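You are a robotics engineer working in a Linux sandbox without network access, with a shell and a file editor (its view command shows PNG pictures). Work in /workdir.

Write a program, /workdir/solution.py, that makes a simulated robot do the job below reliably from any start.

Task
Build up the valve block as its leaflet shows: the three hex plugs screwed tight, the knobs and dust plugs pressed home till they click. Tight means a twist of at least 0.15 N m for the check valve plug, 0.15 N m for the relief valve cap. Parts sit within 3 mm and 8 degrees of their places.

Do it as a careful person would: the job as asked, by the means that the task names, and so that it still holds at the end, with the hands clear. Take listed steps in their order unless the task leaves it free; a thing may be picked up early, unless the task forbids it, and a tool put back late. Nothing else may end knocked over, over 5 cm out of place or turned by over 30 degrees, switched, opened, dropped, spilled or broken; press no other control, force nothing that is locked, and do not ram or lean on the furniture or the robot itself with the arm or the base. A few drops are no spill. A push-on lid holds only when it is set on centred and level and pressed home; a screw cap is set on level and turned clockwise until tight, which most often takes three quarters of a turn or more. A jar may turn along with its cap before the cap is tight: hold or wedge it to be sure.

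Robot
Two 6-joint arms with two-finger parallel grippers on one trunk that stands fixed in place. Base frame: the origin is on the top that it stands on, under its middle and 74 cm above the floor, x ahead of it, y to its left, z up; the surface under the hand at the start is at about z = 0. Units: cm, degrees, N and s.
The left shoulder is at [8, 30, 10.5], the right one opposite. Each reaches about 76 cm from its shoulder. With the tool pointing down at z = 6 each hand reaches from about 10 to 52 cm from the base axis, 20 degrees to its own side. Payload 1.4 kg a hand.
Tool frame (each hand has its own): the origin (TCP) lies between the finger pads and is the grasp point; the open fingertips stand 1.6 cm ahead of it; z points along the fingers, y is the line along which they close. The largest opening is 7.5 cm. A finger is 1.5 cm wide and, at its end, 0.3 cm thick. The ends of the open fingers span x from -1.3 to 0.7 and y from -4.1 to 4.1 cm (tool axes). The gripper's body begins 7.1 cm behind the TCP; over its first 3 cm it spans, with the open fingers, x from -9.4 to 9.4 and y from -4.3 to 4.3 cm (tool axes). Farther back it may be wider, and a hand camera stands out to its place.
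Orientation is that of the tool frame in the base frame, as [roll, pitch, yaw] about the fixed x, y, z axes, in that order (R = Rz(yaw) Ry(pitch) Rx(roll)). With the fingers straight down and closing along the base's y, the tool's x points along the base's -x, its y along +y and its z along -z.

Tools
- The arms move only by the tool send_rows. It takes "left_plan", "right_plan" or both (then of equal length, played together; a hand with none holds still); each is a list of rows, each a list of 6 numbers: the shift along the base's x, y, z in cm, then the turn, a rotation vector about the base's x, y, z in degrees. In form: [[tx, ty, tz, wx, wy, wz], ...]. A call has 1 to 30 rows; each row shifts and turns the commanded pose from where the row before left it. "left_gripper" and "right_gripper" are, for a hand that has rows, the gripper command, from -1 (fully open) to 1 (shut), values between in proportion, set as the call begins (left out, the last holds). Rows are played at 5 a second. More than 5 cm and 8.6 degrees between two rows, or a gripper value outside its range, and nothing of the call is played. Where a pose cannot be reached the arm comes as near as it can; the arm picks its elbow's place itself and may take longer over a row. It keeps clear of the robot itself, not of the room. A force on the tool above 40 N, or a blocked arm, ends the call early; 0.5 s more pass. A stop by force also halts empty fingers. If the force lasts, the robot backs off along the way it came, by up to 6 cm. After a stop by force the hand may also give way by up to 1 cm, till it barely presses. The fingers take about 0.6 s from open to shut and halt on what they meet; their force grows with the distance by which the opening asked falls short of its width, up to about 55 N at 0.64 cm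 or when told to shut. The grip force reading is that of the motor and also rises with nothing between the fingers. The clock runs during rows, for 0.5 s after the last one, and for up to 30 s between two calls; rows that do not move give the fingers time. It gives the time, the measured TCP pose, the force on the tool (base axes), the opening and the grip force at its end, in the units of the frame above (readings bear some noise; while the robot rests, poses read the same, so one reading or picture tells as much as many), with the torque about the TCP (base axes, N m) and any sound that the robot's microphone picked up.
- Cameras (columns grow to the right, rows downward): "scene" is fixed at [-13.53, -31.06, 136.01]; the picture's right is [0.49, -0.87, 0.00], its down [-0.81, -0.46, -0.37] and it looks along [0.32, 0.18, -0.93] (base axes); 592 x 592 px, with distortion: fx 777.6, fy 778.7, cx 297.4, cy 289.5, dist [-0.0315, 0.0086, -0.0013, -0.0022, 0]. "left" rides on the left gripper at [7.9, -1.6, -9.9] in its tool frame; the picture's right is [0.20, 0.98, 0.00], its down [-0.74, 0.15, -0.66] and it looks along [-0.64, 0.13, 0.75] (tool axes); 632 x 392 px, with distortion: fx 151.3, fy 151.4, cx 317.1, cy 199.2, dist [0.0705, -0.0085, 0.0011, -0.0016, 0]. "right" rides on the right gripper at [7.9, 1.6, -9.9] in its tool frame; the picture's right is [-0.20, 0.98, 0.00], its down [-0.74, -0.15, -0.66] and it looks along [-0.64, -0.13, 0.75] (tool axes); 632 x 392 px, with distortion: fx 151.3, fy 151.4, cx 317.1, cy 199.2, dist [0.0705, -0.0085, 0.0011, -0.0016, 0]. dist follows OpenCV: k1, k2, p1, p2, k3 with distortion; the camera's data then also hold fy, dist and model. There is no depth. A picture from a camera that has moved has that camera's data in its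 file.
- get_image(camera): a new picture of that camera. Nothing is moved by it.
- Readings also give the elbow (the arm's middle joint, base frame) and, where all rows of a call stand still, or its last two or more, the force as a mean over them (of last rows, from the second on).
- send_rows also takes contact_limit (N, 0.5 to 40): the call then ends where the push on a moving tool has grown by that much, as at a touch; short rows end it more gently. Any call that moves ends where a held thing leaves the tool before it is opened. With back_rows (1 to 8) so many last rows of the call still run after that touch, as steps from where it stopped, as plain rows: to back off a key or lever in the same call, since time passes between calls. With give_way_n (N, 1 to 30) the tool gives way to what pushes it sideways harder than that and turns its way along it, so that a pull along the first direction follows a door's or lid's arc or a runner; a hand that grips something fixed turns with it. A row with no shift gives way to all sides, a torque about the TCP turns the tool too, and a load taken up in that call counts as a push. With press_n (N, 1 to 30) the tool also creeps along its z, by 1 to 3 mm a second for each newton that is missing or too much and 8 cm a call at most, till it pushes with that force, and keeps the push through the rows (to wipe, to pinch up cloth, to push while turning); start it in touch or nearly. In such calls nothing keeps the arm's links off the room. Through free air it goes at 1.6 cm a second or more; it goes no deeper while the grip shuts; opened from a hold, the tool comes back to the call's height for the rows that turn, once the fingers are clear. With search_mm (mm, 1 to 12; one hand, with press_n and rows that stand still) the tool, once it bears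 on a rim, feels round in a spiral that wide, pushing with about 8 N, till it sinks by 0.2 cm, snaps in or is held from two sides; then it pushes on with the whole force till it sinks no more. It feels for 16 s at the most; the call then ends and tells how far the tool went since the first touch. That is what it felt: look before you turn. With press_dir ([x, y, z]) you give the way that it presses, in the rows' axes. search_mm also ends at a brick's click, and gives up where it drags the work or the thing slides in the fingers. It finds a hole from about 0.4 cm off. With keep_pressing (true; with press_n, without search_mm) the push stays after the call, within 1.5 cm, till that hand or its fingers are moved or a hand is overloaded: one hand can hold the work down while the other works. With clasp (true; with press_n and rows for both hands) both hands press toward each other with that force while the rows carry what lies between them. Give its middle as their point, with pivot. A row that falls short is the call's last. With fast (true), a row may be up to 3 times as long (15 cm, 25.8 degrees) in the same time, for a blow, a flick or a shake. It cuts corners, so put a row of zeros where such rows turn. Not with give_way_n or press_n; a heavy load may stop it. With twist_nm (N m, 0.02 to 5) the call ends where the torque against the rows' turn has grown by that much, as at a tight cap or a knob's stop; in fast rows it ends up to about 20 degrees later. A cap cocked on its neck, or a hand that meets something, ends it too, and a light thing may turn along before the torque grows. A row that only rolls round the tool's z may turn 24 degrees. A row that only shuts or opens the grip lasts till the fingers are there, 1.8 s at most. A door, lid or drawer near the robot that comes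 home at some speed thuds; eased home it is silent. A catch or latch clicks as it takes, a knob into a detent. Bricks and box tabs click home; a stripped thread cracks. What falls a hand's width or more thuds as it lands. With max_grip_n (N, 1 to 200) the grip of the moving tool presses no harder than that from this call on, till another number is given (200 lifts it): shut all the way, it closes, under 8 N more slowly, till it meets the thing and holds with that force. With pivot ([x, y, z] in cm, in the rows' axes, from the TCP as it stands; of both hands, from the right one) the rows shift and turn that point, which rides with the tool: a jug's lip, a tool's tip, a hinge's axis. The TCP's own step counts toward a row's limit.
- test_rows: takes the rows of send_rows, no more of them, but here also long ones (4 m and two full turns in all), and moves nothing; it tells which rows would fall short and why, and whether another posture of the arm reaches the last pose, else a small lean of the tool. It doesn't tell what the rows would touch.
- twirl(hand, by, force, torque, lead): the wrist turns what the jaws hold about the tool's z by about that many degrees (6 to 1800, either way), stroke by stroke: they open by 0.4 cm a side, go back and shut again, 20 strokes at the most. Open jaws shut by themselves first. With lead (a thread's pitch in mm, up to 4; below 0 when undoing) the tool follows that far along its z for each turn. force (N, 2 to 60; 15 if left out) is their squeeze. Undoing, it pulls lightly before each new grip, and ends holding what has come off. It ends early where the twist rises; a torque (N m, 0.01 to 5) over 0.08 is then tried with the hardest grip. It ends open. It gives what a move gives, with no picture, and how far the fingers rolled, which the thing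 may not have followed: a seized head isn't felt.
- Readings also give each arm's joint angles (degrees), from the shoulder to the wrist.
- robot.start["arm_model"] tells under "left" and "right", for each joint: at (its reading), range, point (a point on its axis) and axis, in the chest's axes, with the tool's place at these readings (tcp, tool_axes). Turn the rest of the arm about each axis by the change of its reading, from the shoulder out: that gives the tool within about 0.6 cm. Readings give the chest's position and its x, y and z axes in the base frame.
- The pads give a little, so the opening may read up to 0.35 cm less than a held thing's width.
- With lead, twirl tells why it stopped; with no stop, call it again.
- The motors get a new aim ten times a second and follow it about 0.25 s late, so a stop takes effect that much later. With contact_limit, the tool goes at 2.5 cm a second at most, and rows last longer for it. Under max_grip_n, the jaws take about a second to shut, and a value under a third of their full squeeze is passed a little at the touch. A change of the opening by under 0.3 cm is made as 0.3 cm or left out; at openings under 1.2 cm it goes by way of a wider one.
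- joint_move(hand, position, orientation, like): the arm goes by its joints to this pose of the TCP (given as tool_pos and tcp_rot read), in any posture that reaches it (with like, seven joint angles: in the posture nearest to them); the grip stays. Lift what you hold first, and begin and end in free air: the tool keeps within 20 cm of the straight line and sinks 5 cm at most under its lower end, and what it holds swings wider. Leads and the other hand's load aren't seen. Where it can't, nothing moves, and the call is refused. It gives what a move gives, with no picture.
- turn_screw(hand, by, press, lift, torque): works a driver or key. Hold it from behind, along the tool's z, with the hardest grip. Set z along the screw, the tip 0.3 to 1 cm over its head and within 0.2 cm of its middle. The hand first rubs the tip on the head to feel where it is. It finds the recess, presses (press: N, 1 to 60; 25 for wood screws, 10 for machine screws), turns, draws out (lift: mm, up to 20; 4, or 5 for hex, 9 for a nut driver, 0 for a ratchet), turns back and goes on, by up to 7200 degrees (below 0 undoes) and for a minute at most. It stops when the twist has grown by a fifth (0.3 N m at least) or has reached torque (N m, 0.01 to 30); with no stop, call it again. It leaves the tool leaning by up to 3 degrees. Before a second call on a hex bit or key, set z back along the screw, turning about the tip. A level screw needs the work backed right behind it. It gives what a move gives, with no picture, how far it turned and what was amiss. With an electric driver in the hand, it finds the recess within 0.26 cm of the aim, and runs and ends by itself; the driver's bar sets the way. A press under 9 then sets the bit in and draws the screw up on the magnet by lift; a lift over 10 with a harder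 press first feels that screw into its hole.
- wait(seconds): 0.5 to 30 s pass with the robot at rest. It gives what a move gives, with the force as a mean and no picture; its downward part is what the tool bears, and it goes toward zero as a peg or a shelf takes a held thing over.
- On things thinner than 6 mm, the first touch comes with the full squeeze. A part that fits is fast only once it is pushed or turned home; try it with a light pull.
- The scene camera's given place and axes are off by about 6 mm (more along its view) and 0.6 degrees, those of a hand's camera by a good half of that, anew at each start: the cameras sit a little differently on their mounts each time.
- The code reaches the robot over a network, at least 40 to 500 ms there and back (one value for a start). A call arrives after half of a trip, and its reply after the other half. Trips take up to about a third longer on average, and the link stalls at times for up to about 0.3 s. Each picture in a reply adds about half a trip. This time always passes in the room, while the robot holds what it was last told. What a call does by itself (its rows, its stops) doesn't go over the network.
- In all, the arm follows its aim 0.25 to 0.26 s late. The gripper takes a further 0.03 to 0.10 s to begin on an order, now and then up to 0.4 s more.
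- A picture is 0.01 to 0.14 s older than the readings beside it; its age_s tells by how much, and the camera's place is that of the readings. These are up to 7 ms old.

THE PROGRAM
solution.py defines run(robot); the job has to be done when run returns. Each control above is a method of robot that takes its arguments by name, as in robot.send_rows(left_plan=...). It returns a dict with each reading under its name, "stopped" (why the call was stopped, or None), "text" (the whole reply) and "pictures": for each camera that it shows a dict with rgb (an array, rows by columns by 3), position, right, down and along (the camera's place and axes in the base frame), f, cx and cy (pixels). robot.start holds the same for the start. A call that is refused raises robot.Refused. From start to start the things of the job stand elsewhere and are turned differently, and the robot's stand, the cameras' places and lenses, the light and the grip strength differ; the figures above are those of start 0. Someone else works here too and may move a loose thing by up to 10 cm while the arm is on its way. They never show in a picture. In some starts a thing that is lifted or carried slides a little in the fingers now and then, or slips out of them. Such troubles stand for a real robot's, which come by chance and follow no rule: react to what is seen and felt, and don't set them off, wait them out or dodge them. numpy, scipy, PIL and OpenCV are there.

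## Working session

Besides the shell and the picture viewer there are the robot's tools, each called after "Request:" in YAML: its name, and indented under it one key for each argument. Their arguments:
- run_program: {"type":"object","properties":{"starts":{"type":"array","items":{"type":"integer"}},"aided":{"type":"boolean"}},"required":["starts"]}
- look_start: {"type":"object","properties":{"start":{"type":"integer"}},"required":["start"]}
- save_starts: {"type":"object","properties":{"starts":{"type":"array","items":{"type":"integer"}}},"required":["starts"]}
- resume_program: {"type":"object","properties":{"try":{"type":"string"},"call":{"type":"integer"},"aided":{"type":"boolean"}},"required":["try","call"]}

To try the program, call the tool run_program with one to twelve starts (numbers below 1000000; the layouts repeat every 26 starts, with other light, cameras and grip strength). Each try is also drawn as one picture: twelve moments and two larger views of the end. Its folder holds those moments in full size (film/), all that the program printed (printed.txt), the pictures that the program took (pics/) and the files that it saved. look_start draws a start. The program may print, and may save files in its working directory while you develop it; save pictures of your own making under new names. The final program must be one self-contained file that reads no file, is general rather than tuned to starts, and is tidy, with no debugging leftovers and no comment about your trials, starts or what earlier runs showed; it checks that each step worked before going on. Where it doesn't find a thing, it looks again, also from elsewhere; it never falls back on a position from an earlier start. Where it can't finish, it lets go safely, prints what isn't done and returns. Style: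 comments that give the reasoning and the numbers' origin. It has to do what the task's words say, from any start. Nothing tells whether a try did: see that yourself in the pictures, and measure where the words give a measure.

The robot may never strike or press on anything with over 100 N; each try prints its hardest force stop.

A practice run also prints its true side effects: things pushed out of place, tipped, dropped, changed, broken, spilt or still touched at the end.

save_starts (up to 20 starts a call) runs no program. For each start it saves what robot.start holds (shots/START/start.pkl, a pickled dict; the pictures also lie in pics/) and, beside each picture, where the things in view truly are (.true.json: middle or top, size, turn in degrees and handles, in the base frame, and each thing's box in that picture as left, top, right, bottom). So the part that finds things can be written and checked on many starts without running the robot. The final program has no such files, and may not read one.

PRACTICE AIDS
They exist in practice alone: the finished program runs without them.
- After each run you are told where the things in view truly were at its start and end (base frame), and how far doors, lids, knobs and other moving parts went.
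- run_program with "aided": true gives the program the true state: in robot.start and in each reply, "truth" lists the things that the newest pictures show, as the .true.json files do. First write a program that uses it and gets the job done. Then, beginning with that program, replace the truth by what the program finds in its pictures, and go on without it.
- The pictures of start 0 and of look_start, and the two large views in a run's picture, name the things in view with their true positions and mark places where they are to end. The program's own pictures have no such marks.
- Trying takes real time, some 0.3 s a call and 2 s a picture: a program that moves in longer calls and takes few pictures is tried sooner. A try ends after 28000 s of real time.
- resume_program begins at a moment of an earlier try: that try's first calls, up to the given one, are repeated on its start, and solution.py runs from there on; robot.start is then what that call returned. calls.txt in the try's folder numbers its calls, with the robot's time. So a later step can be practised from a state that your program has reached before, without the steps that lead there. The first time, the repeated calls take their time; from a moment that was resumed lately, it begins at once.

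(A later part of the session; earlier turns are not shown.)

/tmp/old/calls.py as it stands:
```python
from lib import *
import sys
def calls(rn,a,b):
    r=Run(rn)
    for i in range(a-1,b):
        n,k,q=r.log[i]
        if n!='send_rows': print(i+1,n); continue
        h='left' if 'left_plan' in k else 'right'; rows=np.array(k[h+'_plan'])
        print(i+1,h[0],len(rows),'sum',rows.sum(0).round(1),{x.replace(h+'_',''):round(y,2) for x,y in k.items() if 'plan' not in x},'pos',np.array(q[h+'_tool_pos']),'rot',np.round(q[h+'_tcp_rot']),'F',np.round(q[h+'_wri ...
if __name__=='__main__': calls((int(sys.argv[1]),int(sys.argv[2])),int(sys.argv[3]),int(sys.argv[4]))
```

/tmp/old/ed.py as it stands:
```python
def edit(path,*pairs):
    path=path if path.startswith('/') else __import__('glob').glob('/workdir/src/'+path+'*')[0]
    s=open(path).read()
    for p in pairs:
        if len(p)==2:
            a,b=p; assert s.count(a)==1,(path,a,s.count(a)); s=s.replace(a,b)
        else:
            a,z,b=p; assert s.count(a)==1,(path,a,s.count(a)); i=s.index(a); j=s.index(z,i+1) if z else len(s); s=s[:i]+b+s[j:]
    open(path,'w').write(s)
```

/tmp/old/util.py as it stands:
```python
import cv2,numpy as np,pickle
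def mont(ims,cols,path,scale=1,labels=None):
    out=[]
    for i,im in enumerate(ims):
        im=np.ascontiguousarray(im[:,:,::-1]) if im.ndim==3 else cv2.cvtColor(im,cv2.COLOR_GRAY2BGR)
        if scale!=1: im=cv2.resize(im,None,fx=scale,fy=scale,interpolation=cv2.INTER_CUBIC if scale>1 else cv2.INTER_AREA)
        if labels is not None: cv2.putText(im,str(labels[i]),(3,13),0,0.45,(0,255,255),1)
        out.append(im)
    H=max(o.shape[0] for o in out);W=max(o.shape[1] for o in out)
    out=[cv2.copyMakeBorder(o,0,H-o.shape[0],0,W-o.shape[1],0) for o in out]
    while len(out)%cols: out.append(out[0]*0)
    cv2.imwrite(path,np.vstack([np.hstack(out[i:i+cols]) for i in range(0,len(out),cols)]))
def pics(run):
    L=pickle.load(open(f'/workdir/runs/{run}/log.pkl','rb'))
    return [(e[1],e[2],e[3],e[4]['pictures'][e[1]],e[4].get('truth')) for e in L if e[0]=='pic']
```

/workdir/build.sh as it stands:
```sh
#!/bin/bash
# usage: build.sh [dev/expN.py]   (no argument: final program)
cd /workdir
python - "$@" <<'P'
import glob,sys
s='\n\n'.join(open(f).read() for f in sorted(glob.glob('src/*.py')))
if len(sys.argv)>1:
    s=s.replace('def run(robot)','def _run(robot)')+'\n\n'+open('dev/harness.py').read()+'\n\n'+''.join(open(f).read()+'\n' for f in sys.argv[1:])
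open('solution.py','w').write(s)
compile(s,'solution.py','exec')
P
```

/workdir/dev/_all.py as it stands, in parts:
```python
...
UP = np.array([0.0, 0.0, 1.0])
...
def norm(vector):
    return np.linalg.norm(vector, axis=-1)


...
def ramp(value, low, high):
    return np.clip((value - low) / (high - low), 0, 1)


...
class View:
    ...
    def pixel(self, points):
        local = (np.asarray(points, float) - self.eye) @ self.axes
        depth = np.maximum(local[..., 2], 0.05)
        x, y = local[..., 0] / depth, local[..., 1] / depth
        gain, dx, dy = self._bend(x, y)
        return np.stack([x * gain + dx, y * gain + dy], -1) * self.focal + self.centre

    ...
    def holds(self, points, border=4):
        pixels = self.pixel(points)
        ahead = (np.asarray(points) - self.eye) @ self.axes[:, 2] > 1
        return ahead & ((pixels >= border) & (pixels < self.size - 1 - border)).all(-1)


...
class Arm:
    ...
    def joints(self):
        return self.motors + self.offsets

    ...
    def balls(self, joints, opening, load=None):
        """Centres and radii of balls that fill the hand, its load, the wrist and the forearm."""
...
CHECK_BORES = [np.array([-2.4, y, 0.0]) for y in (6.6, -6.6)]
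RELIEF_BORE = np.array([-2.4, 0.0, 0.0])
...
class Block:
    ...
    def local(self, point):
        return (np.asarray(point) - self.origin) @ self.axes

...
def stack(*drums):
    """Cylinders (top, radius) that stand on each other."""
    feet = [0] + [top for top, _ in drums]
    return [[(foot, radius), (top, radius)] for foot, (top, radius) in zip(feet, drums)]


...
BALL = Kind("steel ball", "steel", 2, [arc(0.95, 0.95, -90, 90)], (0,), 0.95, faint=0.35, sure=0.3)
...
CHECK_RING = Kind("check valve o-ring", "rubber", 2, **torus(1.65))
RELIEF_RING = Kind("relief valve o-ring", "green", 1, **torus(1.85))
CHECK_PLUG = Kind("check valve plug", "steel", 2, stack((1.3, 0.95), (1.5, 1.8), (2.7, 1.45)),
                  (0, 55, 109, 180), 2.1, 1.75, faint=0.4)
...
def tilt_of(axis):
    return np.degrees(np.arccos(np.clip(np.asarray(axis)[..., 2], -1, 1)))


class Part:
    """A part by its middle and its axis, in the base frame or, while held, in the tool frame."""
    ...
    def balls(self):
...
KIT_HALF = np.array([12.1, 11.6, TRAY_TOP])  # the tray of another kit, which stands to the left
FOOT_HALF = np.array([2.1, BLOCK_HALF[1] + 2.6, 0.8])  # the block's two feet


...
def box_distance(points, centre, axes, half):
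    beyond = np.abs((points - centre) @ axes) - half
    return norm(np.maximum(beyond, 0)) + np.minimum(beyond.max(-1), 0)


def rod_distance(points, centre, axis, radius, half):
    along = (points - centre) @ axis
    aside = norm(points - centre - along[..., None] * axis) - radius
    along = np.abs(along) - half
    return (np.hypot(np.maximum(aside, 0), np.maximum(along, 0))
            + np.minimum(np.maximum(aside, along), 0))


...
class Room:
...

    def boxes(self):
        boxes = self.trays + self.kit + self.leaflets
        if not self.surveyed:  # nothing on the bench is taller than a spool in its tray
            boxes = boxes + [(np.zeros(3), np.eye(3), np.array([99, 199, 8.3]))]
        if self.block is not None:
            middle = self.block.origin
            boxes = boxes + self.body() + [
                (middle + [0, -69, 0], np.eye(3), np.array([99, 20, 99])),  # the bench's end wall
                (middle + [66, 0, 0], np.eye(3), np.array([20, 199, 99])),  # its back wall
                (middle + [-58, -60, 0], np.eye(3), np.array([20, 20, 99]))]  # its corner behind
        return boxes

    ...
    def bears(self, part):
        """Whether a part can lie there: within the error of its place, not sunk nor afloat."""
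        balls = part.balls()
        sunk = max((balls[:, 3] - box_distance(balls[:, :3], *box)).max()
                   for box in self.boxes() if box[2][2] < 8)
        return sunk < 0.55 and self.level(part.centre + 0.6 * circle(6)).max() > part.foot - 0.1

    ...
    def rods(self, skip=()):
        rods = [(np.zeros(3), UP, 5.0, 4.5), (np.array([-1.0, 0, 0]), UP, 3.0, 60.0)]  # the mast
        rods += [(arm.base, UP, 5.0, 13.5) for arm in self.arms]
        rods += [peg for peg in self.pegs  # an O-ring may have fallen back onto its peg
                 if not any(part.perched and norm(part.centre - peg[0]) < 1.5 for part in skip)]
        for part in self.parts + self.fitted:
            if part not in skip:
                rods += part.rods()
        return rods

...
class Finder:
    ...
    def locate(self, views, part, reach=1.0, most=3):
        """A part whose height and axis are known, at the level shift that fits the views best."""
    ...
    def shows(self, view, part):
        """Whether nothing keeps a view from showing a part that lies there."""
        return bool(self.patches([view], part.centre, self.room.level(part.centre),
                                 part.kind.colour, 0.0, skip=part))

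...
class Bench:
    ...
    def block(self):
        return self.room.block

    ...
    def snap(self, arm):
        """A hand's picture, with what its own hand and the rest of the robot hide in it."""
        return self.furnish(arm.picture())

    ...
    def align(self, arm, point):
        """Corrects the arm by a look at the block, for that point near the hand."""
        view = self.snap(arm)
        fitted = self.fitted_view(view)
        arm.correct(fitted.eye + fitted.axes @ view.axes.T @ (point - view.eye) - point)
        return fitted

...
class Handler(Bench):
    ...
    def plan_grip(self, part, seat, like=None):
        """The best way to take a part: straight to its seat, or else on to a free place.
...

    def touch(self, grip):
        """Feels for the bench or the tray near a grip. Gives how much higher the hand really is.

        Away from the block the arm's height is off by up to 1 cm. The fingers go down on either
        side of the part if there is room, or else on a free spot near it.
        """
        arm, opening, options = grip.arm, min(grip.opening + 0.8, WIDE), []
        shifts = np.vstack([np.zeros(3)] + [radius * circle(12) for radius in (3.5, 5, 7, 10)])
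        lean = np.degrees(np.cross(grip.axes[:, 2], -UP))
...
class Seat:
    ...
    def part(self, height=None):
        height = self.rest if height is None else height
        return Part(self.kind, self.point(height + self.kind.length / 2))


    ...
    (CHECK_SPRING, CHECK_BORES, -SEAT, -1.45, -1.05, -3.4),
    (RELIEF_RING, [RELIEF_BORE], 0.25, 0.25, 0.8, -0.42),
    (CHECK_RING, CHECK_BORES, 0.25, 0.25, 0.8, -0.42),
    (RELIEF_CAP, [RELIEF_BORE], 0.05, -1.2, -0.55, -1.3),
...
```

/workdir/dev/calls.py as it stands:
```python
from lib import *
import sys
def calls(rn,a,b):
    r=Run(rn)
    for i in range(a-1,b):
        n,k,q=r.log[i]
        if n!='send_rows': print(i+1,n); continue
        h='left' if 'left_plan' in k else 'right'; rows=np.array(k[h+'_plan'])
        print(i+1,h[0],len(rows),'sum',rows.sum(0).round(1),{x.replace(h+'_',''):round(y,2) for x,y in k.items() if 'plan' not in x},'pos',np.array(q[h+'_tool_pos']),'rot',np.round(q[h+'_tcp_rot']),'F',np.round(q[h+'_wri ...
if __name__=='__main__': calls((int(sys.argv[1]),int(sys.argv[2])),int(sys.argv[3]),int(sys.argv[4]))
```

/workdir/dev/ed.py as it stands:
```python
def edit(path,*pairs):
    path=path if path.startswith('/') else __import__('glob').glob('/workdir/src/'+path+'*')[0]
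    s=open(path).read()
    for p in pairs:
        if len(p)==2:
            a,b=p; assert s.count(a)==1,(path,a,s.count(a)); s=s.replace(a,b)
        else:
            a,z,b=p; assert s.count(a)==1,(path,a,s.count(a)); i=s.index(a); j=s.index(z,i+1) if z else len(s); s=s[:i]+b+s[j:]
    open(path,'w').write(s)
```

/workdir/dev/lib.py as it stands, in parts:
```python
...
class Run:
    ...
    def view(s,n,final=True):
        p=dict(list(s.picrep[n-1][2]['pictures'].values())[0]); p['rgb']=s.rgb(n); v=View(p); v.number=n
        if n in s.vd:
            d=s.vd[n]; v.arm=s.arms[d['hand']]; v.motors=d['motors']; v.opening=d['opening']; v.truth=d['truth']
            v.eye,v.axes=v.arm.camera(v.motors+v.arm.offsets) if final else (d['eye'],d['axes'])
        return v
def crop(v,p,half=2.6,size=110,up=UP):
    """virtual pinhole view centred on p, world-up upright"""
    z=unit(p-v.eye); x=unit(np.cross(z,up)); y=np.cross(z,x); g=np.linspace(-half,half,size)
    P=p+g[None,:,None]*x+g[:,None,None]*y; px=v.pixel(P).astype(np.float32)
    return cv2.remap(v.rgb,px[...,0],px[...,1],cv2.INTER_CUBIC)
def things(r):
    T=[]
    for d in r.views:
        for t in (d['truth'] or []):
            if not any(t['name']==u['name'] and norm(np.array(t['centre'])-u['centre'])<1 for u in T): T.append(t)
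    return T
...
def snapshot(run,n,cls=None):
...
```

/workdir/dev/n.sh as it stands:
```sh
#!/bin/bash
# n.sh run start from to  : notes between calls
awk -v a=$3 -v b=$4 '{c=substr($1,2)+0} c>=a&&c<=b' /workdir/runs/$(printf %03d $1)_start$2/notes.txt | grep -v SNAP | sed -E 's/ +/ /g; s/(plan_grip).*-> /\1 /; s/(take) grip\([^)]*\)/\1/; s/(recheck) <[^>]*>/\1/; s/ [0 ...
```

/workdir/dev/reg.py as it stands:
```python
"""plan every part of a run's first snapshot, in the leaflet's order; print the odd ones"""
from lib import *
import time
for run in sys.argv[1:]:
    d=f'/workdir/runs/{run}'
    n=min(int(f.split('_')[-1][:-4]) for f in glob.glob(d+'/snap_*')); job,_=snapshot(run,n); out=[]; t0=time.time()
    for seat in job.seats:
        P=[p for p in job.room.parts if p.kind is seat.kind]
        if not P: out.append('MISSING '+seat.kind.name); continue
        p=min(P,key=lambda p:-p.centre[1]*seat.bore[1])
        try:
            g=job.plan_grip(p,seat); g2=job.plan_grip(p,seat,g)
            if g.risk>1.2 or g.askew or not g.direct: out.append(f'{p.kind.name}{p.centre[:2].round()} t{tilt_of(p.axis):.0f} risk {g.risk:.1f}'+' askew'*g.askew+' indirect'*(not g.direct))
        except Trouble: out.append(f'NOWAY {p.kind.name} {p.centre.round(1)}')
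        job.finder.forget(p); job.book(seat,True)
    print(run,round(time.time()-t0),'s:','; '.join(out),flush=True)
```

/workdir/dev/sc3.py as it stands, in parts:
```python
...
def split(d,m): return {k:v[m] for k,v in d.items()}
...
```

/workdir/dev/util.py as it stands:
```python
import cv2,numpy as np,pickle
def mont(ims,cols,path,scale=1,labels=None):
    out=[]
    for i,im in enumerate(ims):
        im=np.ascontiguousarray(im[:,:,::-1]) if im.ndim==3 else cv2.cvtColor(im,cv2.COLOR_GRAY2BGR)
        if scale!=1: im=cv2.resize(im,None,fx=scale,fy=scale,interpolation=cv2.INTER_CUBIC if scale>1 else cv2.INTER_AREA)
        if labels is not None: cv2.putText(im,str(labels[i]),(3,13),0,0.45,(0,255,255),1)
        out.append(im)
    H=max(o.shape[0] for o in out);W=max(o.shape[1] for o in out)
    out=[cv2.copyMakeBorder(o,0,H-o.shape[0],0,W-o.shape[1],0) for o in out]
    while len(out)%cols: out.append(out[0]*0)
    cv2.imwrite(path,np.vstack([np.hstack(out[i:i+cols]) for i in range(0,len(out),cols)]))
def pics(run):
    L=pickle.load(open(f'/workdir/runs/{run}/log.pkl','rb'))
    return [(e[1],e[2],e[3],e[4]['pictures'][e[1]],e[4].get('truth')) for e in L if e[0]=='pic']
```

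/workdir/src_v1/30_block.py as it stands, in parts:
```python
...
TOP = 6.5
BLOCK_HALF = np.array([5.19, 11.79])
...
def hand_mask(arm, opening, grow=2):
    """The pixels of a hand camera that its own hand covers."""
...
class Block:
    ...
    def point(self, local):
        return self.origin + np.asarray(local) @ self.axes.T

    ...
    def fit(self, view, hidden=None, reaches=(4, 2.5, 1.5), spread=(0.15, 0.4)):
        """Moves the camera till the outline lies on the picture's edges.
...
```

```bash
cd /workdir/dev && export OMP_NUM_THREADS=1 && python - <<'E'
from ed import edit
edit('50',('''        The leaflet, the wall and the robot itself are known less well and count as nearer.
''','''        The leaflet, the wall and the robot itself are known less well and count as nearer,
        except at their foot, where the fingertips have to get at what has rolled against them.
'''),
('''        gap = centres[..., 2].copy()
        for box in self.boxes():
            gap = np.minimum(gap, box_distance(centres, *box) - (0.7 if box[2][2] > 15 else 0))
''','''        gap, doubt = centres[..., 2], ramp(centres[..., 2], 1, 7) - 0.3
        for box in self.boxes():
            gap = np.minimum(gap, box_distance(centres, *box) - doubt * (box[2][2] > 15))
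'''))
E
cat > t8.py <<'E'
from lib import *
import time
for n in (123,134,203,260,272,284):
    job,t=snapshot('037_start277',n); b=[p for p in job.room.parts if p.kind is BALL][0]; L=job.room.leaflets[0]
    seat=[s for s in job.seats if not s.done][0]; t0=time.time()
    try:
        g=job.plan_grip(b,seat); c,r=g.arm.balls(g.joints[0],g.opening); d=box_distance(c,*L)-r
        print(n,((b.centre-L[0])@L[1])[0]+10.5,g.arm.hand,'tilt',tilt_of(-g.axes[:,2]).round(),g.direct,g.askew,round(g.risk,1),round(g.opening,1),'leaflet gap',d.min().round(2),'z',c[d.argmin(),2].round(1),round(time.time()-t0,1))
    except Trouble as e: print(n,e)
E
python t8.py; W=190 ./n.sh 37 265 100 124 | grep -v "look_at\|RECOVER\|examine"; W=190 ./n.sh 37 265 950 1130 | grep -v "look_at\|RECOVER\|examine\|height\|touch\|in_hand\|plan_rest\|push" | cut -c1-150
```

```text
123 -1.2677051239173647 left tilt 24.0 True False 1.4 3.2 leaflet gap 0.21 z 0.7 5.1
134 -1.0689837686712558 left tilt 24.0 True False 1.1 3.2 leaflet gap 0.48 z 0.7 0.3
203 -1.1969587111970128 left tilt 24.0 True False 1.6 3.2 leaflet gap -0.02 z 0.7 4.5
260 -0.7866422503657482 left tilt 24.0 True False 2.1 3.2 leaflet gap -0.03 z 0.7 4.0
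272 -0.6952141059367705 left tilt 43.0 True False 2.0 3.2 leaflet gap 0.1 z 0.9 3.5
284 -0.9488919892998684 left tilt 24.0 True False 1.7 3.2 leaflet gap 0.09 z 0.7 4.1
[101 p38] has_dropped left [relief poppet +0.0] -> True | 
[101 p38] fit [relief poppet +0.0] -> None | pic38 truth [-0.21 0.09 0. ] tilt 0
[101 p38] FIT [steel ball +6.6] cpu 56
[105 p40] recheck pic40 -> <steel ball [26. 12.76 1.75] t0 g1.0 m0.52> | truth-belief [10.4 -4.16 -0.75] tilt 0
[109 p42] recheck pic42 -> <steel ball [25.96 12.84 1.75] t0 g1.1 m0.50> | truth-belief [10.44 -4.24 -0.75] tilt 0
[118 p42] touch grip(left tilt 43 op 3.2 direct True askew False risk 1.5 left 1 q [ 25. -18. 147. 29. 52. -57.]) -> 0.15981007031866734 | 
[120 p43] look <steel ball [26.01 12.85 1.75] t0 g0.0 m0.00> shift [0. 0. 0.] truth-belief [10.39 -4.25 -0.75] tilt 0
[123 p43] !! take Trouble the fingers shut to 1.4 cm, which is no steel ball
[953 p147] heard snap
[954 p147] press_home right [spool knob +3.3] -> None | 
[956 p147] fit [spool knob +3.3] -> None | pic147 no truth
[956 p147] FIT [spool knob -3.3] cpu 129
[956 p147] !! plan_grip Trouble there is no way to take the spool knob
[968 p151] recheck pic148 pic149 pic150 pic151 -> None | None
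[968 p151] SEARCH spool knob [26.39 12.35 2.05]
[981 p157] search spool knob [26.39 12.35 2.05] -> None | 
[983 p158] find_hole <spool knob [46.13 7.1 1.24] t172 g2.7 m0.52> pic158 pic157 -> True | [ 0.04 -0.14 -0.99]
[983 p158] recheck pic158 -> <spool knob [46.21 6.86 1.24] t172 g2.7 m0.52> | truth-belief [-0.11 0.04 0.06] tilt 180
[990 p160] find_hole <spool knob [46. 7.28 1.23] t179 g3.3 m0.64> pic160 pic158 pic157 -> True | [ 0. -0.01 -1. ]
[990 p160] recheck pic160 -> <spool knob [46.04 7.28 1.23] t179 g3.3 m0.64> | truth-belief [ 0.06 -0.38 0.07] tilt 180
[1002 p161] look <spool knob [46.04 7.28 1.23] t179 g0.0 m0.00> shift [0. 0. 0.] truth-belief [ 0.06 -0.38 0.07] tilt 180
[1007 p162] take <spool knob [46.04 7.28 1.23] t179 g3.3 m0.64> pic160 -> None | pic162 w 2.66 truth-belief(tool) [ 0.01 0.04 -0.18] tilt 178
[1017 p163] set_down right [spool knob -3.3] -> <spool knob [28.9 -9.54 7.5 ] t83 g2.0 m2.00> | 
[1020 p164] find_hole <spool knob [ 29.1 -10.14 7.5 ] t83 g2.2 m0.43> pic164 -> False | [-0.25 0.96 0.12]
[1020 p164] recheck pic164 -> <spool knob [ 29.1 -10.18 7.5 ] t83 g2.2 m0.43> | truth-belief [-0.4 0.48 0. ] tilt 74 DOUBT
[1028 p167] find_hole <spool knob [28.85 -9.78 7.54] t67 g2.2 m0.45> pic164 pic165 pic166 pic167 pic164 -> True | [-0.13 0.91 0.38]
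[1028 p167] recheck pic164 pic165 pic166 pic167 -> <spool knob [ 29.13 -10.18 7.54] t67 g2.2 m0.45> | truth-belief [-0.43 0.48 -0.04] tilt 74
[1030 p168] find_hole <spool knob [ 29.04 -10.18 7.53] t71 g3.4 m0.65> pic168 pic165 pic167 pic164 -> True | [-0.23 0.92 0.32]
[1030 p168] recheck pic168 -> <spool knob [ 29.04 -10.18 7.53] t71 g3.4 m0.65> | truth-belief [-0.24 0.48 0.07] tilt 77
[1033 p169] look <spool knob [ 29.26 -10.34 7.53] t71 g3.0 m0.58> shift [ 0.21 -0.16 0. ] truth-belief [-0.46 0.64 0.07] tilt 77
[1038 p170] take <spool knob [ 29.26 -10.34 7.53] t71 g3.4 m0.65> pic168 -> None | pic170 w 2.72 truth-belief(tool) [ 0.58 -0.17 -0.42] tilt 76
[1048 p170] set_down left [spool knob -3.3] -> <spool knob [39. 11.81 1.25] t0 g2.0 m2.00> | 
[1050 p171] find_hole <spool knob [38.6 11.71 1.25] t0 g4.3 m0.80> pic171 -> False | [0. 0. 1.]
[1050 p171] recheck pic171 -> <spool knob [38.6 11.71 1.25] t0 g4.3 m0.80> | truth-belief [ 0. -0.01 0.05] tilt 0 DOUBT
[1058 p174] find_hole <spool knob [38.6 11.71 1.25] t0 g3.7 m0.70> pic171 pic172 pic173 pic174 pic171 -> False | [0. 0. 1.]
[1058 p174] recheck pic171 pic172 pic173 pic174 -> <spool knob [38.6 11.71 1.25] t0 g3.7 m0.70> | truth-belief [ 0. -0.01 0.05] tilt 0 DOUBT
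[1060 p175] find_hole <spool knob [38.6 11.71 1.25] t0 g4.1 m0.79> pic175 pic171 pic171 pic174 -> False | [0. 0. 1.]
[1060 p175] recheck pic175 -> <spool knob [38.72 11.71 1.25] t0 g4.1 m0.79> | truth-belief [-0.12 -0.01 0.05] tilt 0 DOUBT
[1068 p176] look <spool knob [38.73 11.76 1.25] t0 g4.1 m0.79> shift [-0.16 0.11 0. ] truth-belief [-0.13 -0.06 0.05] tilt 0
[1072 p177] take <spool knob [38.73 11.76 1.25] t0 g4.1 m0.79> pic175 -> None | pic177 w 2.68 truth-belief(tool) [ 0.14 0.01 -0.1 ] tilt 1
[1075 p178] hover left [spool knob -3.3] -> | pic178 w 2.68 truth-belief(tool) [-0.06 -0.23 -0. ] tilt 2 local [ 0.04 -0.13 -0.16]
[1091 p178] lower left [spool knob -3.3] -> None | 
[1093 p178] heard snap
[1094 p178] press_home left [spool knob -3.3] -> None | 
[1096 p178] fit [spool knob -3.3] -> None | pic178 truth [-0.22 -0.02 0.1 ] tilt 0
[1096 p178] FIT [red dust plug +9.5] cpu 162
[1098 p179] recheck pic179 -> <red dust plug [12.16 9.77 1.15] t0 g4.5 m0.79> | truth-belief [-0.26 0.23 0.05] tilt 0 DOUBT
[1103 p181] recheck pic179 pic180 pic181 -> <red dust plug [12.14 9.75 1.15] t0 g4.0 m0.69> | truth-belief [-0.24 0.25 0.05] tilt 0 DOUBT
[1106 p182] recheck pic182 -> <red dust plug [12. 9.71 1.15] t0 g4.0 m0.68> | truth-belief [-0.1 0.29 0.05] tilt 0 DOUBT
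[1113 p183] look <red dust plug [12.06 9.99 1.15] t0 g4.7 m0.82> shift [0.11 0.16 0. ] truth-belief [-0.16 0.01 0.05] tilt 0
[1121 p184] take <red dust plug [12.06 9.99 1.15] t0 g4.0 m0.68> pic182 -> None | pic184 w 1.57 truth-belief(tool) [-0.03 -0.21 0.26] tilt 0
[1124 p185] hover left [red dust plug +9.5] -> | pic185 w 1.57 truth-belief(tool) [ 0.01 -0.16 0.01] tilt 1 local [ 0.03 -0.01 -0.01]
[1127 p185] lower left [red dust plug +9.5] -> None | 
[1130 p185] heard snap
```

```bash
cd /workdir/dev && export OMP_NUM_THREADS=1 && python - <<'E'
from lib import *
ims=[]
for rn,sg in (((37,265),1),((37,277),-1),((37,280),1)):
    r=Run(rn); p=r.block.point([0,sg*13,-TOP+0.8]); print(r.block.origin,p,BLOCK_HALF,FOOT_HALF)
    L=sorted([(norm(e['eye']-p)*(1+3*((e['eye']-p)[1]*sg<2)),n) for n,e in r.vd.items() if norm(e['eye']-p)<26 and r.view(n,False).holds(p,30)])[:4]
    for _,n in L:
        v=r.view(n,False); v=r.block.fit(v,hand_mask(v.arm,v.opening))[0]; g=np.linspace(-4,4,240); P=p+np.stack([*np.meshgrid(g,g),np.zeros((240,240))],-1); px=v.pixel(P).astype(np.float32)
        im=cv2.remap(v.rgb,px[...,0],px[...,1],cv2.INTER_CUBIC); im[::30,::3]=im[::3,::30]=(0,255,0); ims.append(im); print(n,v.eye-p)
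mont(ims,4,'../v/a.png',1,['']*len(ims))
E
sed -n 1,40p ../src/30_block.py
```

```text
[26.21 -0.19  6.5 ] [26.18 12.81  0.8 ] [ 5.19 11.79] [ 2.1  14.39  0.8 ]
43 [-1.76 13.62  4.8 ]
41 [-1.53 13.5   6.18]
47 [-1.81 13.5   6.07]
39 [-2.63 13.41  6.4 ]
[26.32 -0.24  6.5 ] [ 26.31 -13.24   0.8 ] [ 5.19 11.79] [ 2.1  14.39  0.8 ]
23 [ 2.6  -1.97 21.18]
63 [16.4  -3.64 14.75]
80 [ -3.84 -10.15  20.79]
73 [  4.49 -10.58  20.81]
[ 26.16 -10.21   6.5 ] [26.14  2.79  0.8 ] [ 5.19 11.79] [ 2.1  14.39  0.8 ]
45 [ 3.56  4.82 13.15]
46 [ 3.72  4.7  14.03]
44 [ 3.8   4.89 14.77]
20 [-13.68   4.21  21.51]
# ---------------------------------------------------------------------------------------------
# The block, and the calibration of the hands against it
# ---------------------------------------------------------------------------------------------

# The block's frame: origin in the middle of its top, y along its length toward the red port.
# All sizes were measured in the hand cameras' pictures.
TOP = 6.5
BLOCK_HALF = np.array([5.19, 11.79])
CHECK_BORES = [np.array([-2.4, y, 0.0]) for y in (6.6, -6.6)]
RELIEF_BORE = np.array([-2.4, 0.0, 0.0])
SPOOL_BORES = [np.array([2.7, y, 0.0]) for y in (3.3, -3.3)]
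PORTS = {"red": np.array([2.7, 9.5, 0.0]), "blue": np.array([2.7, -9.5, 0.0])}
SEAT = 0.52  # depth of the O-ring seats round the three valve bores
# Weights of red, green and blue. Metal and the fingers stand out from the brown bench by hue.
CHANNELS = dict(light=np.ones(3) / 3, dark=-np.ones(3) / 3, red=[1, -1, 0], blue=[-1, 0, 1],
                metal=[-7 / 6, 1 / 3, 11 / 6], finger=[-5 / 6, -1 / 3, 1 / 6], wood=[1, 1, -1.5])


def channel(view, name):
    """The picture as one number a pixel, which is high on what the name says."""
    if name not in view.cache:
        view.cache[name] = view.rgb @ np.float32(CHANNELS[name])
    return view.cache[name]


class Outline:
    """Points on a thing's edges, with each edge's direction, its outside and its channel."""

    def __init__(self):
        self.points, self.along, self.outward = (np.zeros((0, 3)) for _ in range(3))
        self.channels = np.zeros(0, str)

    def add(self, points, along, outward, name):
        self.points = np.vstack([self.points, points])
        self.along = np.vstack([self.along, np.broadcast_to(along, points.shape)])
        self.outward = np.vstack([self.outward, np.broadcast_to(outward, points.shape)])
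        self.channels = np.r_[self.channels, [name] * len(points)]

    def posed(self, origin, axes):
        other = copy.copy(self)
```

View /workdir/v/a.png

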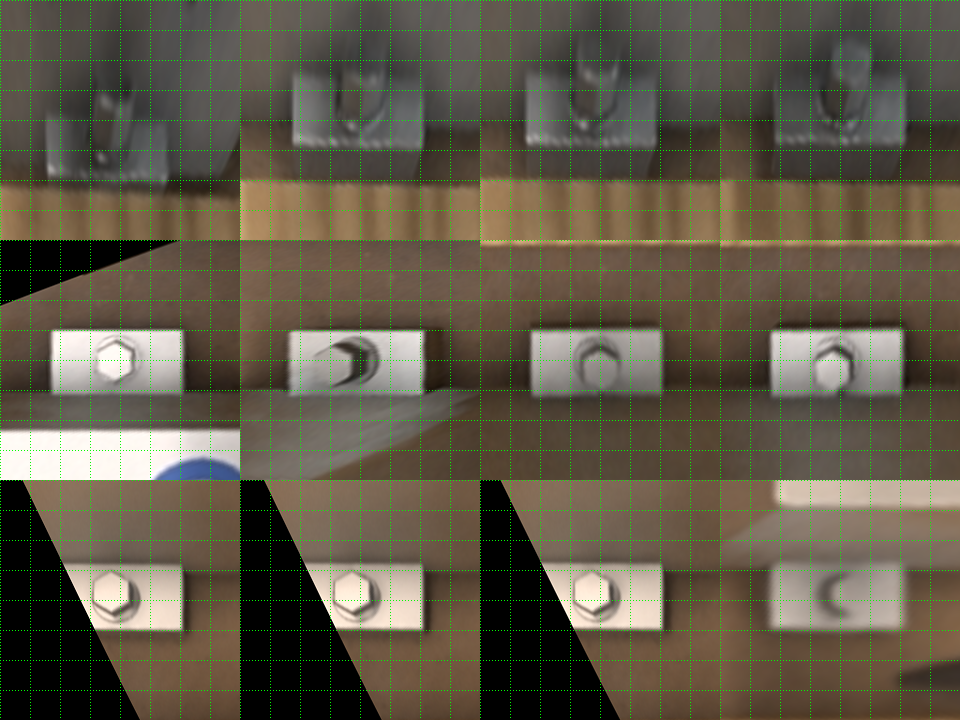

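```bash
cd /workdir/dev && export OMP_NUM_THREADS=1 && ls ../runs | awk -F'start' '$2%26==9' | tr '\n' ' '; python - <<'E'
from lib import *
r=Run((35,243)); print(r.block.origin)
T=[t for t in things(r) if 'plug' in t['name'] and 'check' in t['name']]
for t in T: print(t['centre'],t['tilt'],t['foot_top_z'],r.block.local(np.array(t['centre'])))
p=np.array([t for t in T if 1.6<t['centre'][2]<3][0]['centre'])
L=sorted([(norm(e['eye']-p),n) for n,e in r.vd.items() if norm(e['eye']-p)<24 and any(norm(np.array(t['centre'])-p)<0.3 for t in e['truth'] or [])])[:8]
mont([crop(r.view(n,False),p,4,220) for _,n in L],4,'../v/a.png',1,[n for _,n in L])
E
grep -n "check valve plug" ../runs/035_start243/notes.txt | grep "recheck\|take \|<check valve plug.*>$" | cut -c1-220 | head
```

```text
029_start113 034_start217 035_start243 [ 26.13 -10.14   6.5 ]
[24.2, 3.7, 2.2] 0 [0.8, 3.5] [-1.9  13.85 -4.3 ]
[47.8, -35.5, 1.4] 0 [0.0, 2.7] [ 21.61 -25.4   -5.1 ]
[24.1, 3.6, 4.2] 1 [2.8, 5.6] [-2.   13.75 -2.3 ]
[23.8, -3.3, 8.4] 0 [7.1, 9.8] [-2.32  6.85  1.9 ]
[39.7, -17.5, 1.4] 0 [0.0, 2.7] [13.55 -7.39 -5.1 ]
[39.8, -17.6, 3.2] 1 [1.8, 4.6] [13.65 -7.49 -3.3 ]
[23.6, -3.6, 7.0] 0 [5.7, 8.4] [-2.52  6.55  0.5 ]
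[51.7, -42.8, 1.4] 0 [0.0, 2.7] [ 25.5  -32.71  -5.1 ]
[51.6, -43.1, 3.4] 1 [2.0, 4.8] [ 25.4  -33.01  -3.1 ]
[23.6, -16.8, 7.0] 0 [5.7, 8.4] [-2.55 -6.65  0.5 ]
10:[65 p29 130s]     <check valve plug [24.12  3.72  2.15] t0 g5.0 m0.69>
16:[65 p29 130s]     <check valve plug [ 47.76 -35.28   1.35] t0 g4.5 m0.52>
193:[510 p94 1000s]   recheck <check valve plug [24.12  3.72  2.15] t0 g5.0 m0.69> pic94 -> <check valve plug [24.3   3.68  2.15] t0 g6.5 m0.71> | truth-belief [-0.1   0.02  0.05] tilt 0
197:[525 p96 1023s]   take grip(right tilt 0 op 4.2 direct True askew False risk 0.0 left 0 q [ 64.  35.  79.  67.  90. -26.]) <check valve plug [24.17  3.63  2.15] t0 g6.5 m0.71> pic94 -> None | pic96 w 2.93 truth-belie
216:[591 p98 1127s]   recheck <check valve plug [ 39.   -18.14   1.35] t0 g2.0 m2.00> pic98 -> <check valve plug [ 39.76 -17.52   1.35] t0 g7.2 m0.69> | truth-belief [-0.06  0.02  0.05] tilt 0
220:[607 p100 1151s]   take grip(right tilt 0 op 4.2 direct True askew False risk 0.0 left 0 q [ 24.  29.  89.  62.  90. -36.]) <check valve plug [ 39.9  -17.54   1.35] t0 g7.2 m0.69> pic98 -> None | pic100 w 2.97 truth-
229:[692 p104 1368s]   recheck <check valve plug [ 47.76 -35.28   1.35] t0 g4.5 m0.52> pic104 -> <check valve plug [ 47.76 -35.28   1.35] t0 g4.5 m0.52> | truth-belief [ 3.94 -7.52  0.05] tilt 0 DOUBT
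232:[697 p106 1381s]   recheck <check valve plug [ 47.76 -35.28   1.35] t0 g4.5 m0.52> pic104 pic105 pic106 -> None | truth-belief [ 3.94 -7.52  0.05] tilt 0
234:[699 p107 1388s]   recheck <check valve plug [ 51.81 -42.69   1.35] t0 g5.6 m0.55> pic107 -> <check valve plug [ 52.23 -43.21   1.35] t0 g4.9 m0.49> | truth-belief [-0.03 -0.09  0.05] tilt 0
238:[717 p109 1414s]   take grip(right tilt 12 op 4.2 direct True askew False risk 0.0 left 0 q [-16.  49.  55.  64.  91.   3.]) <check valve plug [ 52.32 -43.31   1.35] t0 g4.9 m0.49> pic107 -> None | pic109 w 2.64 trut
```

View /workdir/v/a.png

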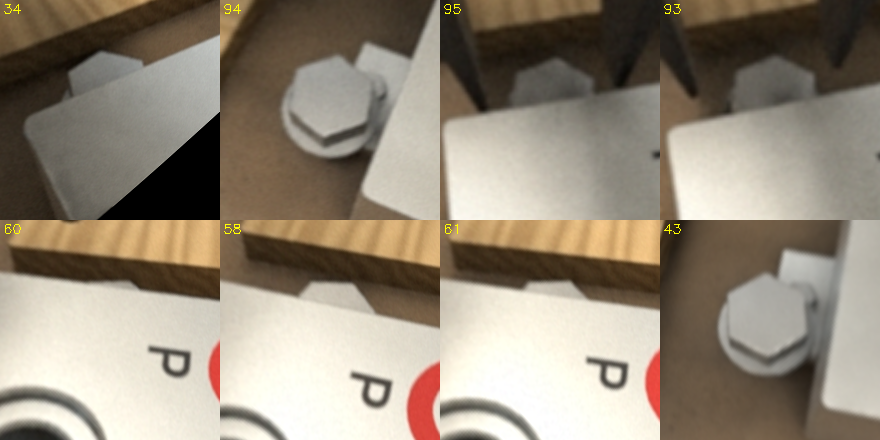

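```bash
cd /workdir/dev && export OMP_NUM_THREADS=1 && python calls.py 37 285 316 323;  W=150 ./n.sh 37 285 312 323; cat > t9.py <<'E'
from lib import *
import glob
for d in sorted(glob.glob('/workdir/runs/03[567]_start*')):
    r=Run(d.split('/')[-1]); out=[]
    for i,(n,k,q) in enumerate(r.log):
        if n=='send_rows' and k.get('max_grip_n')==2:
            h='left' if 'left_plan' in k else 'right'; q2=r.log[i+1][2]
            if q[h+'_width']>0.3: out.append(f"F{q[h+'_wrist_force'][2]:.1f} dz{q2[h+'_tool_pos'][2]-q[h+'_tool_pos'][2]:.2f}{'*' if q2['stopped'] else ''}")
    print(d[-12:],' | '.join(out))
E
python t9.py | awk '{printf "%s   ",$0; if(NR%2==0) print ""}' | cut -c1-170
```

```text
316 get_image
317 l 3 sum [-0.4 -0.4 -0.6  0.5  0.3  0.2] {} pos [24.78  8.34  8.8 ] rot [-157.   -1.  150.] F [-0.  1.  1.] w 0.49  
318 l 4 sum [-0.3 -0.4 -0.1 -1.4  1.  -0. ] {} pos [24.73  8.25  8.43] rot [-157.   -1.  150.] F [-0. -0.  2.] w 0.49  
319 l 4 sum [-0.1  0.   0.8 -0.5 -0.  -0.6] {} pos [24.57  8.18  8.52] rot [-156.   -1.  150.] F [0. 0. 0.] w 0.49  
320 l 4 sum [ 0.4  0.3 -0.6  0.9 -2.3  0.7] {} pos [24.45  8.33  8.07] rot [-157.   -2.  150.] F [ 3. -1.  2.] w 0.49  
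321 l 7 sum [0. 0. 0. 0. 0. 0.] {'gripper': 1.0, 'max_grip_n': 2} pos [24.45  8.33  8.07] rot [-157.   -1.  150.] F [2. 0. 2.] w 0.51  
322 l 4 sum [0. 0. 0. 0. 0. 0.] {'gripper': 0.67} pos [24.48  8.18  8.29] rot [-156.   -1.  151.] F [ 1.  0. -0.] w 1.21 stopped in row 1 (le 
323 l 6 sum [ 0.7  1.1  3.  -0.5 -0.9 -0.1] {'max_grip_n': 200} pos [24.68  9.27 10.22] rot [-156.   -2.  151.] F [ 0.  0. -2.] w 1.21  
[313 p71] in_hand left pic71 -> <check valve o-ring [ 0.02 -1.01 1.93] t155 g2.0 m0.44> | shift [ 0.08 0. -0. ]
[313 p71] take <check valve o-ring [21.87 33.67 2.88] t0 g4.1 m0.68> pic69 -> None | pic71 w 0.49 truth-belief(tool) [-0.06 -0.02 -0.01] tilt 3
[316 p72] in_hand left pic72 0.85 -> <check valve o-ring [-0.06 -1.04 1.95] t155 g2.1 m0.46> | shift [-0.08 -0.03 0.02]
[316 p72] hover left [check valve o-ring +6.6] -> | pic72 w 0.49 truth-belief(tool) [ 0.01 -0.21 0.3 ] tilt 3 local [0.17 0.09 0.02]
[320 p72] height 0.14 [23.58 6.63 6.64] [3.1, -1.3, 1.9] 
[320 p72] lower left [check valve o-ring +6.6] -> None | 
[322 p72] STOP left stopped in row 1 (left hand): the force on the tool passed its limit at 40 N (the readings are from after the stop); the commanded
035_start235 F0.7 dz-0.03 | F0.8 dz0.07 | F-1.0 dz0.15   035_start236 F3.6 dz0.22* | F4.8 dz0.12 | F2.8 dz0.16   
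035_start237 F2.5 dz0.12 | F3.5 dz0.13 | F1.9 dz0.24   035_start240 F0.9 dz0.14 | F1.5 dz0.12 | F4.4 dz0.11   
035_start241 F1.3 dz0.14 | F2.1 dz0.14 | F2.2 dz0.12   035_start243 F1.4 dz0.16 | F1.9 dz0.12 | F0.0 dz0.11   
035_start244 F1.1 dz0.20 | F0.3 dz0.05 | F0.7 dz0.17   035_start250 F2.1 dz0.17 | F1.5 dz0.13 | F2.7 dz0.18   
035_start251    035_start252 F1.7 dz0.09 | F0.8 dz-0.11 | F1.1 dz0.10   
036_start208 F2.9 dz0.15 | F2.2 dz0.14 | F4.3 dz0.16   036_start212 F5.3 dz0.14 | F3.7 dz0.13 | F1.8 dz-0.01   
036_start213 F0.9 dz0.08 | F3.3 dz0.13 | F4.4 dz0.14   036_start216 F1.9 dz0.13 | F1.6 dz0.09 | F0.2 dz0.04   
036_start220 F0.2 dz0.11 | F5.8 dz0.16 | F0.7 dz0.11   036_start222 F2.8 dz0.14 | F1.5 dz0.14 | F2.8 dz0.15   
036_start223 F0.1 dz0.11 | F1.0 dz0.11 | F-0.5 dz0.00   036_start245 F0.2 dz-0.01 | F1.3 dz0.11 | F1.5 dz0.05   
036_start247 F2.3 dz0.19* | F1.2 dz-0.03   036_start270 F2.7 dz0.14* | F4.0 dz0.13 | F1.1 dz0.12   
037_start265 F4.3 dz0.17 | F4.4 dz0.16 | F0.0 dz0.18   037_start268 F1.2 dz-0.02 | F0.8 dz-0.05 | F3.0 dz0.15   
037_start277    037_start279 F3.8 dz0.07 | F0.3 dz0.16 | F1.4 dz0.07   
037_start280 F0.9 dz0.10 | F0.3 dz0.04 | F-0.2 dz0.05   037_start281 F0.7 dz0.15 | F3.7 dz0.16 | F0.7 dz0.21   
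037_start282 F1.5 dz0.11 | F0.9 dz0.10 | F0.7 dz0.15   037_start283 F-0.1 dz-0.01 | F1.4 dz0.08 | F0.3 dz0.14   
037_start284 F4.8 dz0.16 | F0.3 dz0.06 | F0.4 dz0.01   037_start285 F0.8 dz0.19 | F1.5 dz0.22* | F-0.3 dz0.09   
```

```bash
cd /workdir/dev && export OMP_NUM_THREADS=1 && python - <<'E'
from ed import edit
edit('80',("(RELIEF_RING, [RELIEF_BORE], 0.25, 0.25, 0.8,","(RELIEF_RING, [RELIEF_BORE], 0.4, 0.4, 0.95,"),("(CHECK_RING, CHECK_BORES, 0.25, 0.25, 0.8,","(CHECK_RING, CHECK_BORES, 0.4, 0.4, 0.95,"))
edit('50',("FOOT_HALF = np.array([2.1, BLOCK_HALF[1] + 2.6, 0.8])  # the block's two feet\n","FOOT_HALF = np.array([2.2, BLOCK_HALF[1] + 2.3, 0.8])  # the block's two feet\nBOLTS = [[0, y, 0.9 - TOP] for y in (12.9, -12.9)]  # the heads in the middle of those\n"),
('''    def boxes(self):''','''    def bolts(self):
        heads = self.block.point(BOLTS) if self.block is not None else ()
        return [(head, UP, 0.75, 0.7) for head in heads]

    def boxes(self):'''),
('''        sunk = max((balls[:, 3] - box_distance(balls[:, :3], *box)).max()
                   for box in self.boxes() if box[2][2] < 8)
''','''        gaps = [box_distance(balls[:, :3], *box) for box in self.boxes() if box[2][2] < 8]
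        sunk = np.max(balls[:, 3] - (gaps + [rod_distance(balls[:, :3], *bolt)
                                             for bolt in self.bolts()]))
'''),
("        rods += [(arm.base, UP, 5.0, 13.5) for arm in self.arms]\n","        rods += [(arm.base, UP, 5.0, 13.5) for arm in self.arms] + self.bolts()\n"))
edit('70',
('''        view = self.snap(arm)
        found = self.finder.locate([view], part, 0.8)''','''        view = self.view_of(part, arm)
        found = self.finder.locate([view], part, 0.8)'''),
('''    def touch(self, grip):''','''    def view_of(self, part, arm):
        """A picture from where the hand is. For a part on the block, that sets the arm right."""
        return self.align(arm, part.centre) if part.centre[2] > TOP - 1 else self.snap(arm)

    def touch(self, grip):'''),
('''        view = self.snap(arm)
        if not self.finder.shows(view, part):''','''        view = self.view_of(part, arm)
        if not self.finder.shows(view, part):'''))
E
W=190 ./n.sh 37 284 960 1000 | grep -v "look_at\|height\|in_hand\|push" | cut -c1-170 | head -20; python - <<'E'
from lib import *
job,t=snapshot('035_start243',510); p=Part(CHECK_PLUG,[24.2,3.7,2.15]); print(job.room.bears(p),job.room.bears(Part(BALL,job.block.point([0.1,12.9,1.75-TOP]))))
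E
```

```text
[961 p141] !! plan_grip Trouble there is no way to take the spool knob
[961 p141] RECOVER
[963 p141] FIT [spool knob -3.3] cpu 118
[983 p141] !! plan_grip Trouble there is no way to take the spool knob
[992 p145] find_hole <spool knob [ 15.77 -34.32 1.25] t0 g3.6 m0.69> pic142 pic143 pic144 pic145 pic140 pic138 -> False | [0. 0. 1.]
[992 p145] recheck pic142 pic143 pic144 pic145 -> <spool knob [ 15.85 -34.2 1.25] t0 g3.6 m0.69> | truth-belief [0.05 0. 0.05] tilt 0 DOUBT
[992 p145] examine <spool knob [ 15.77 -34.32 1.25] t0 g3.6 m0.69> -> None | 
[995 p146] find_hole <spool knob [ 15.75 -34.3 1.25] t0 g3.6 m0.69> pic146 pic140 pic138 pic138 -> False | [0. 0. 1.]
[995 p146] recheck pic146 -> <spool knob [ 15.75 -34.3 1.25] t0 g3.6 m0.69> | truth-belief [0.15 0.1 0.05] tilt 0 DOUBTTraceback (most recent call last):
  File "<stdin>", line 2, in <module>
  File "/workdir/dev/lib.py", line 64, in snapshot
    job,t=U(open(f'/workdir/runs/{run}/snap_{n}.pkl','rb')).load()
            ~~~~^^^^^^^^^^^^^^^^^^^^^^^^^^^^^^^^^^^^^^^^^^
FileNotFoundError: [Errno 2] No such file or directory: '/workdir/runs/035_start243/snap_510.pkl'
```

```bash
cd /workdir/dev && export OMP_NUM_THREADS=1 && W=200 ./n.sh 37 284 944 1040 | grep -v "look_at\|height\|in_hand\|push\|find_hole" | cut -c1-180 | head -24; ls ../runs/037_start284/snap_9*; python - <<'E'
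from lib import *
import glob
f=sorted(glob.glob('/workdir/runs/035_start243/snap_*'),key=lambda f:int(f.split('_')[-1][:-4]))[5]
job,t=snapshot('035_start243',int(f.split('_')[-1][:-4])); p=Part(CHECK_PLUG,[24.2,3.7,2.15]); print(job.room.bears(p),job.room.bears(Part(BALL,job.block.point([0.1,12.9,1.75-TOP]))))
E
```

```text
[961 p141] !! plan_grip Trouble there is no way to take the spool knob
[961 p141] RECOVER
[963 p141] FIT [spool knob -3.3] cpu 118
[983 p141] !! plan_grip Trouble there is no way to take the spool knob
[992 p145] recheck pic142 pic143 pic144 pic145 -> <spool knob [ 15.85 -34.2 1.25] t0 g3.6 m0.69> | truth-belief [0.05 0. 0.05] tilt 0 DOUBT
[992 p145] examine <spool knob [ 15.77 -34.32 1.25] t0 g3.6 m0.69> -> None | 
[995 p146] recheck pic146 -> <spool knob [ 15.75 -34.3 1.25] t0 g3.6 m0.69> | truth-belief [0.15 0.1 0.05] tilt 0 DOUBT
[1001 p146] touch grip(right tilt 0 op 4.1 direct True askew False risk 1.0 left 0 q [-32. -24. 148. 56. 90. 28.]) -> -0.042383021061830076 | 
[1003 p147] look <spool knob [ 15.69 -34.28 1.25] t0 g3.6 m0.69> shift [-0.05 0. 0. ] truth-belief [0.21 0.08 0.05] tilt 0
[1008 p148] take <spool knob [ 15.69 -34.28 1.25] t0 g3.6 m0.69> pic146 -> None | pic148 w 2.64 truth-belief(tool) [ 0.01 0.21 -0. ] tilt 0
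[1011 p149] hover right [spool knob -3.3] -> | pic149 w 2.64 truth-belief(tool) [0.27 0.33 0.07] tilt 2 local [0.07 0.11 0.03]
[1019 p149] lower right [spool knob -3.3] -> None | 
[1021 p149] heard snap
[1022 p149] press_home right [spool knob -3.3] -> None | 
[1024 p149] fit [spool knob -3.3] -> None | pic149 truth [-0.26 0.12 0.1 ] tilt 0
[1024 p149] FIT [red dust plug +9.5] cpu 120
[1028 p150] recheck pic150 -> <red dust plug [16.98 35. 1.15] t0 g4.0 m0.67> | truth-belief [0.42 0.3 0.05] tilt 0 DOUBT
[1032 p152] recheck pic150 pic151 pic152 -> <red dust plug [16.98 35. 1.15] t0 g4.6 m0.79> | truth-belief [0.42 0.3 0.05] tilt 0 DOUBT
[1032 p152] examine <red dust plug [16.98 35. 1.15] t0 g4.0 m0.67> pic150 -> None | 
../runs/037_start284/snap_928.pkl
../runs/037_start284/snap_963.pkl
True False
```

```bash
cd /workdir/dev && export OMP_NUM_THREADS=1 && python - <<'E'
from ed import edit
edit('70',("            options += grips[:12]\n","            options += grips[:12] + grips[12:200:8]  # the best ones may all be out of reach alike\n"))
E
python reg.py 035_start240 2>&1 | tail -3 | cut -c1-160; cd ..; ./build.sh dev/job.py
```

```text
035_start240 25 s: check spring[32. -2.] t0 risk 1.8; return spring[30. 13.] t0 risk 1.6
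```

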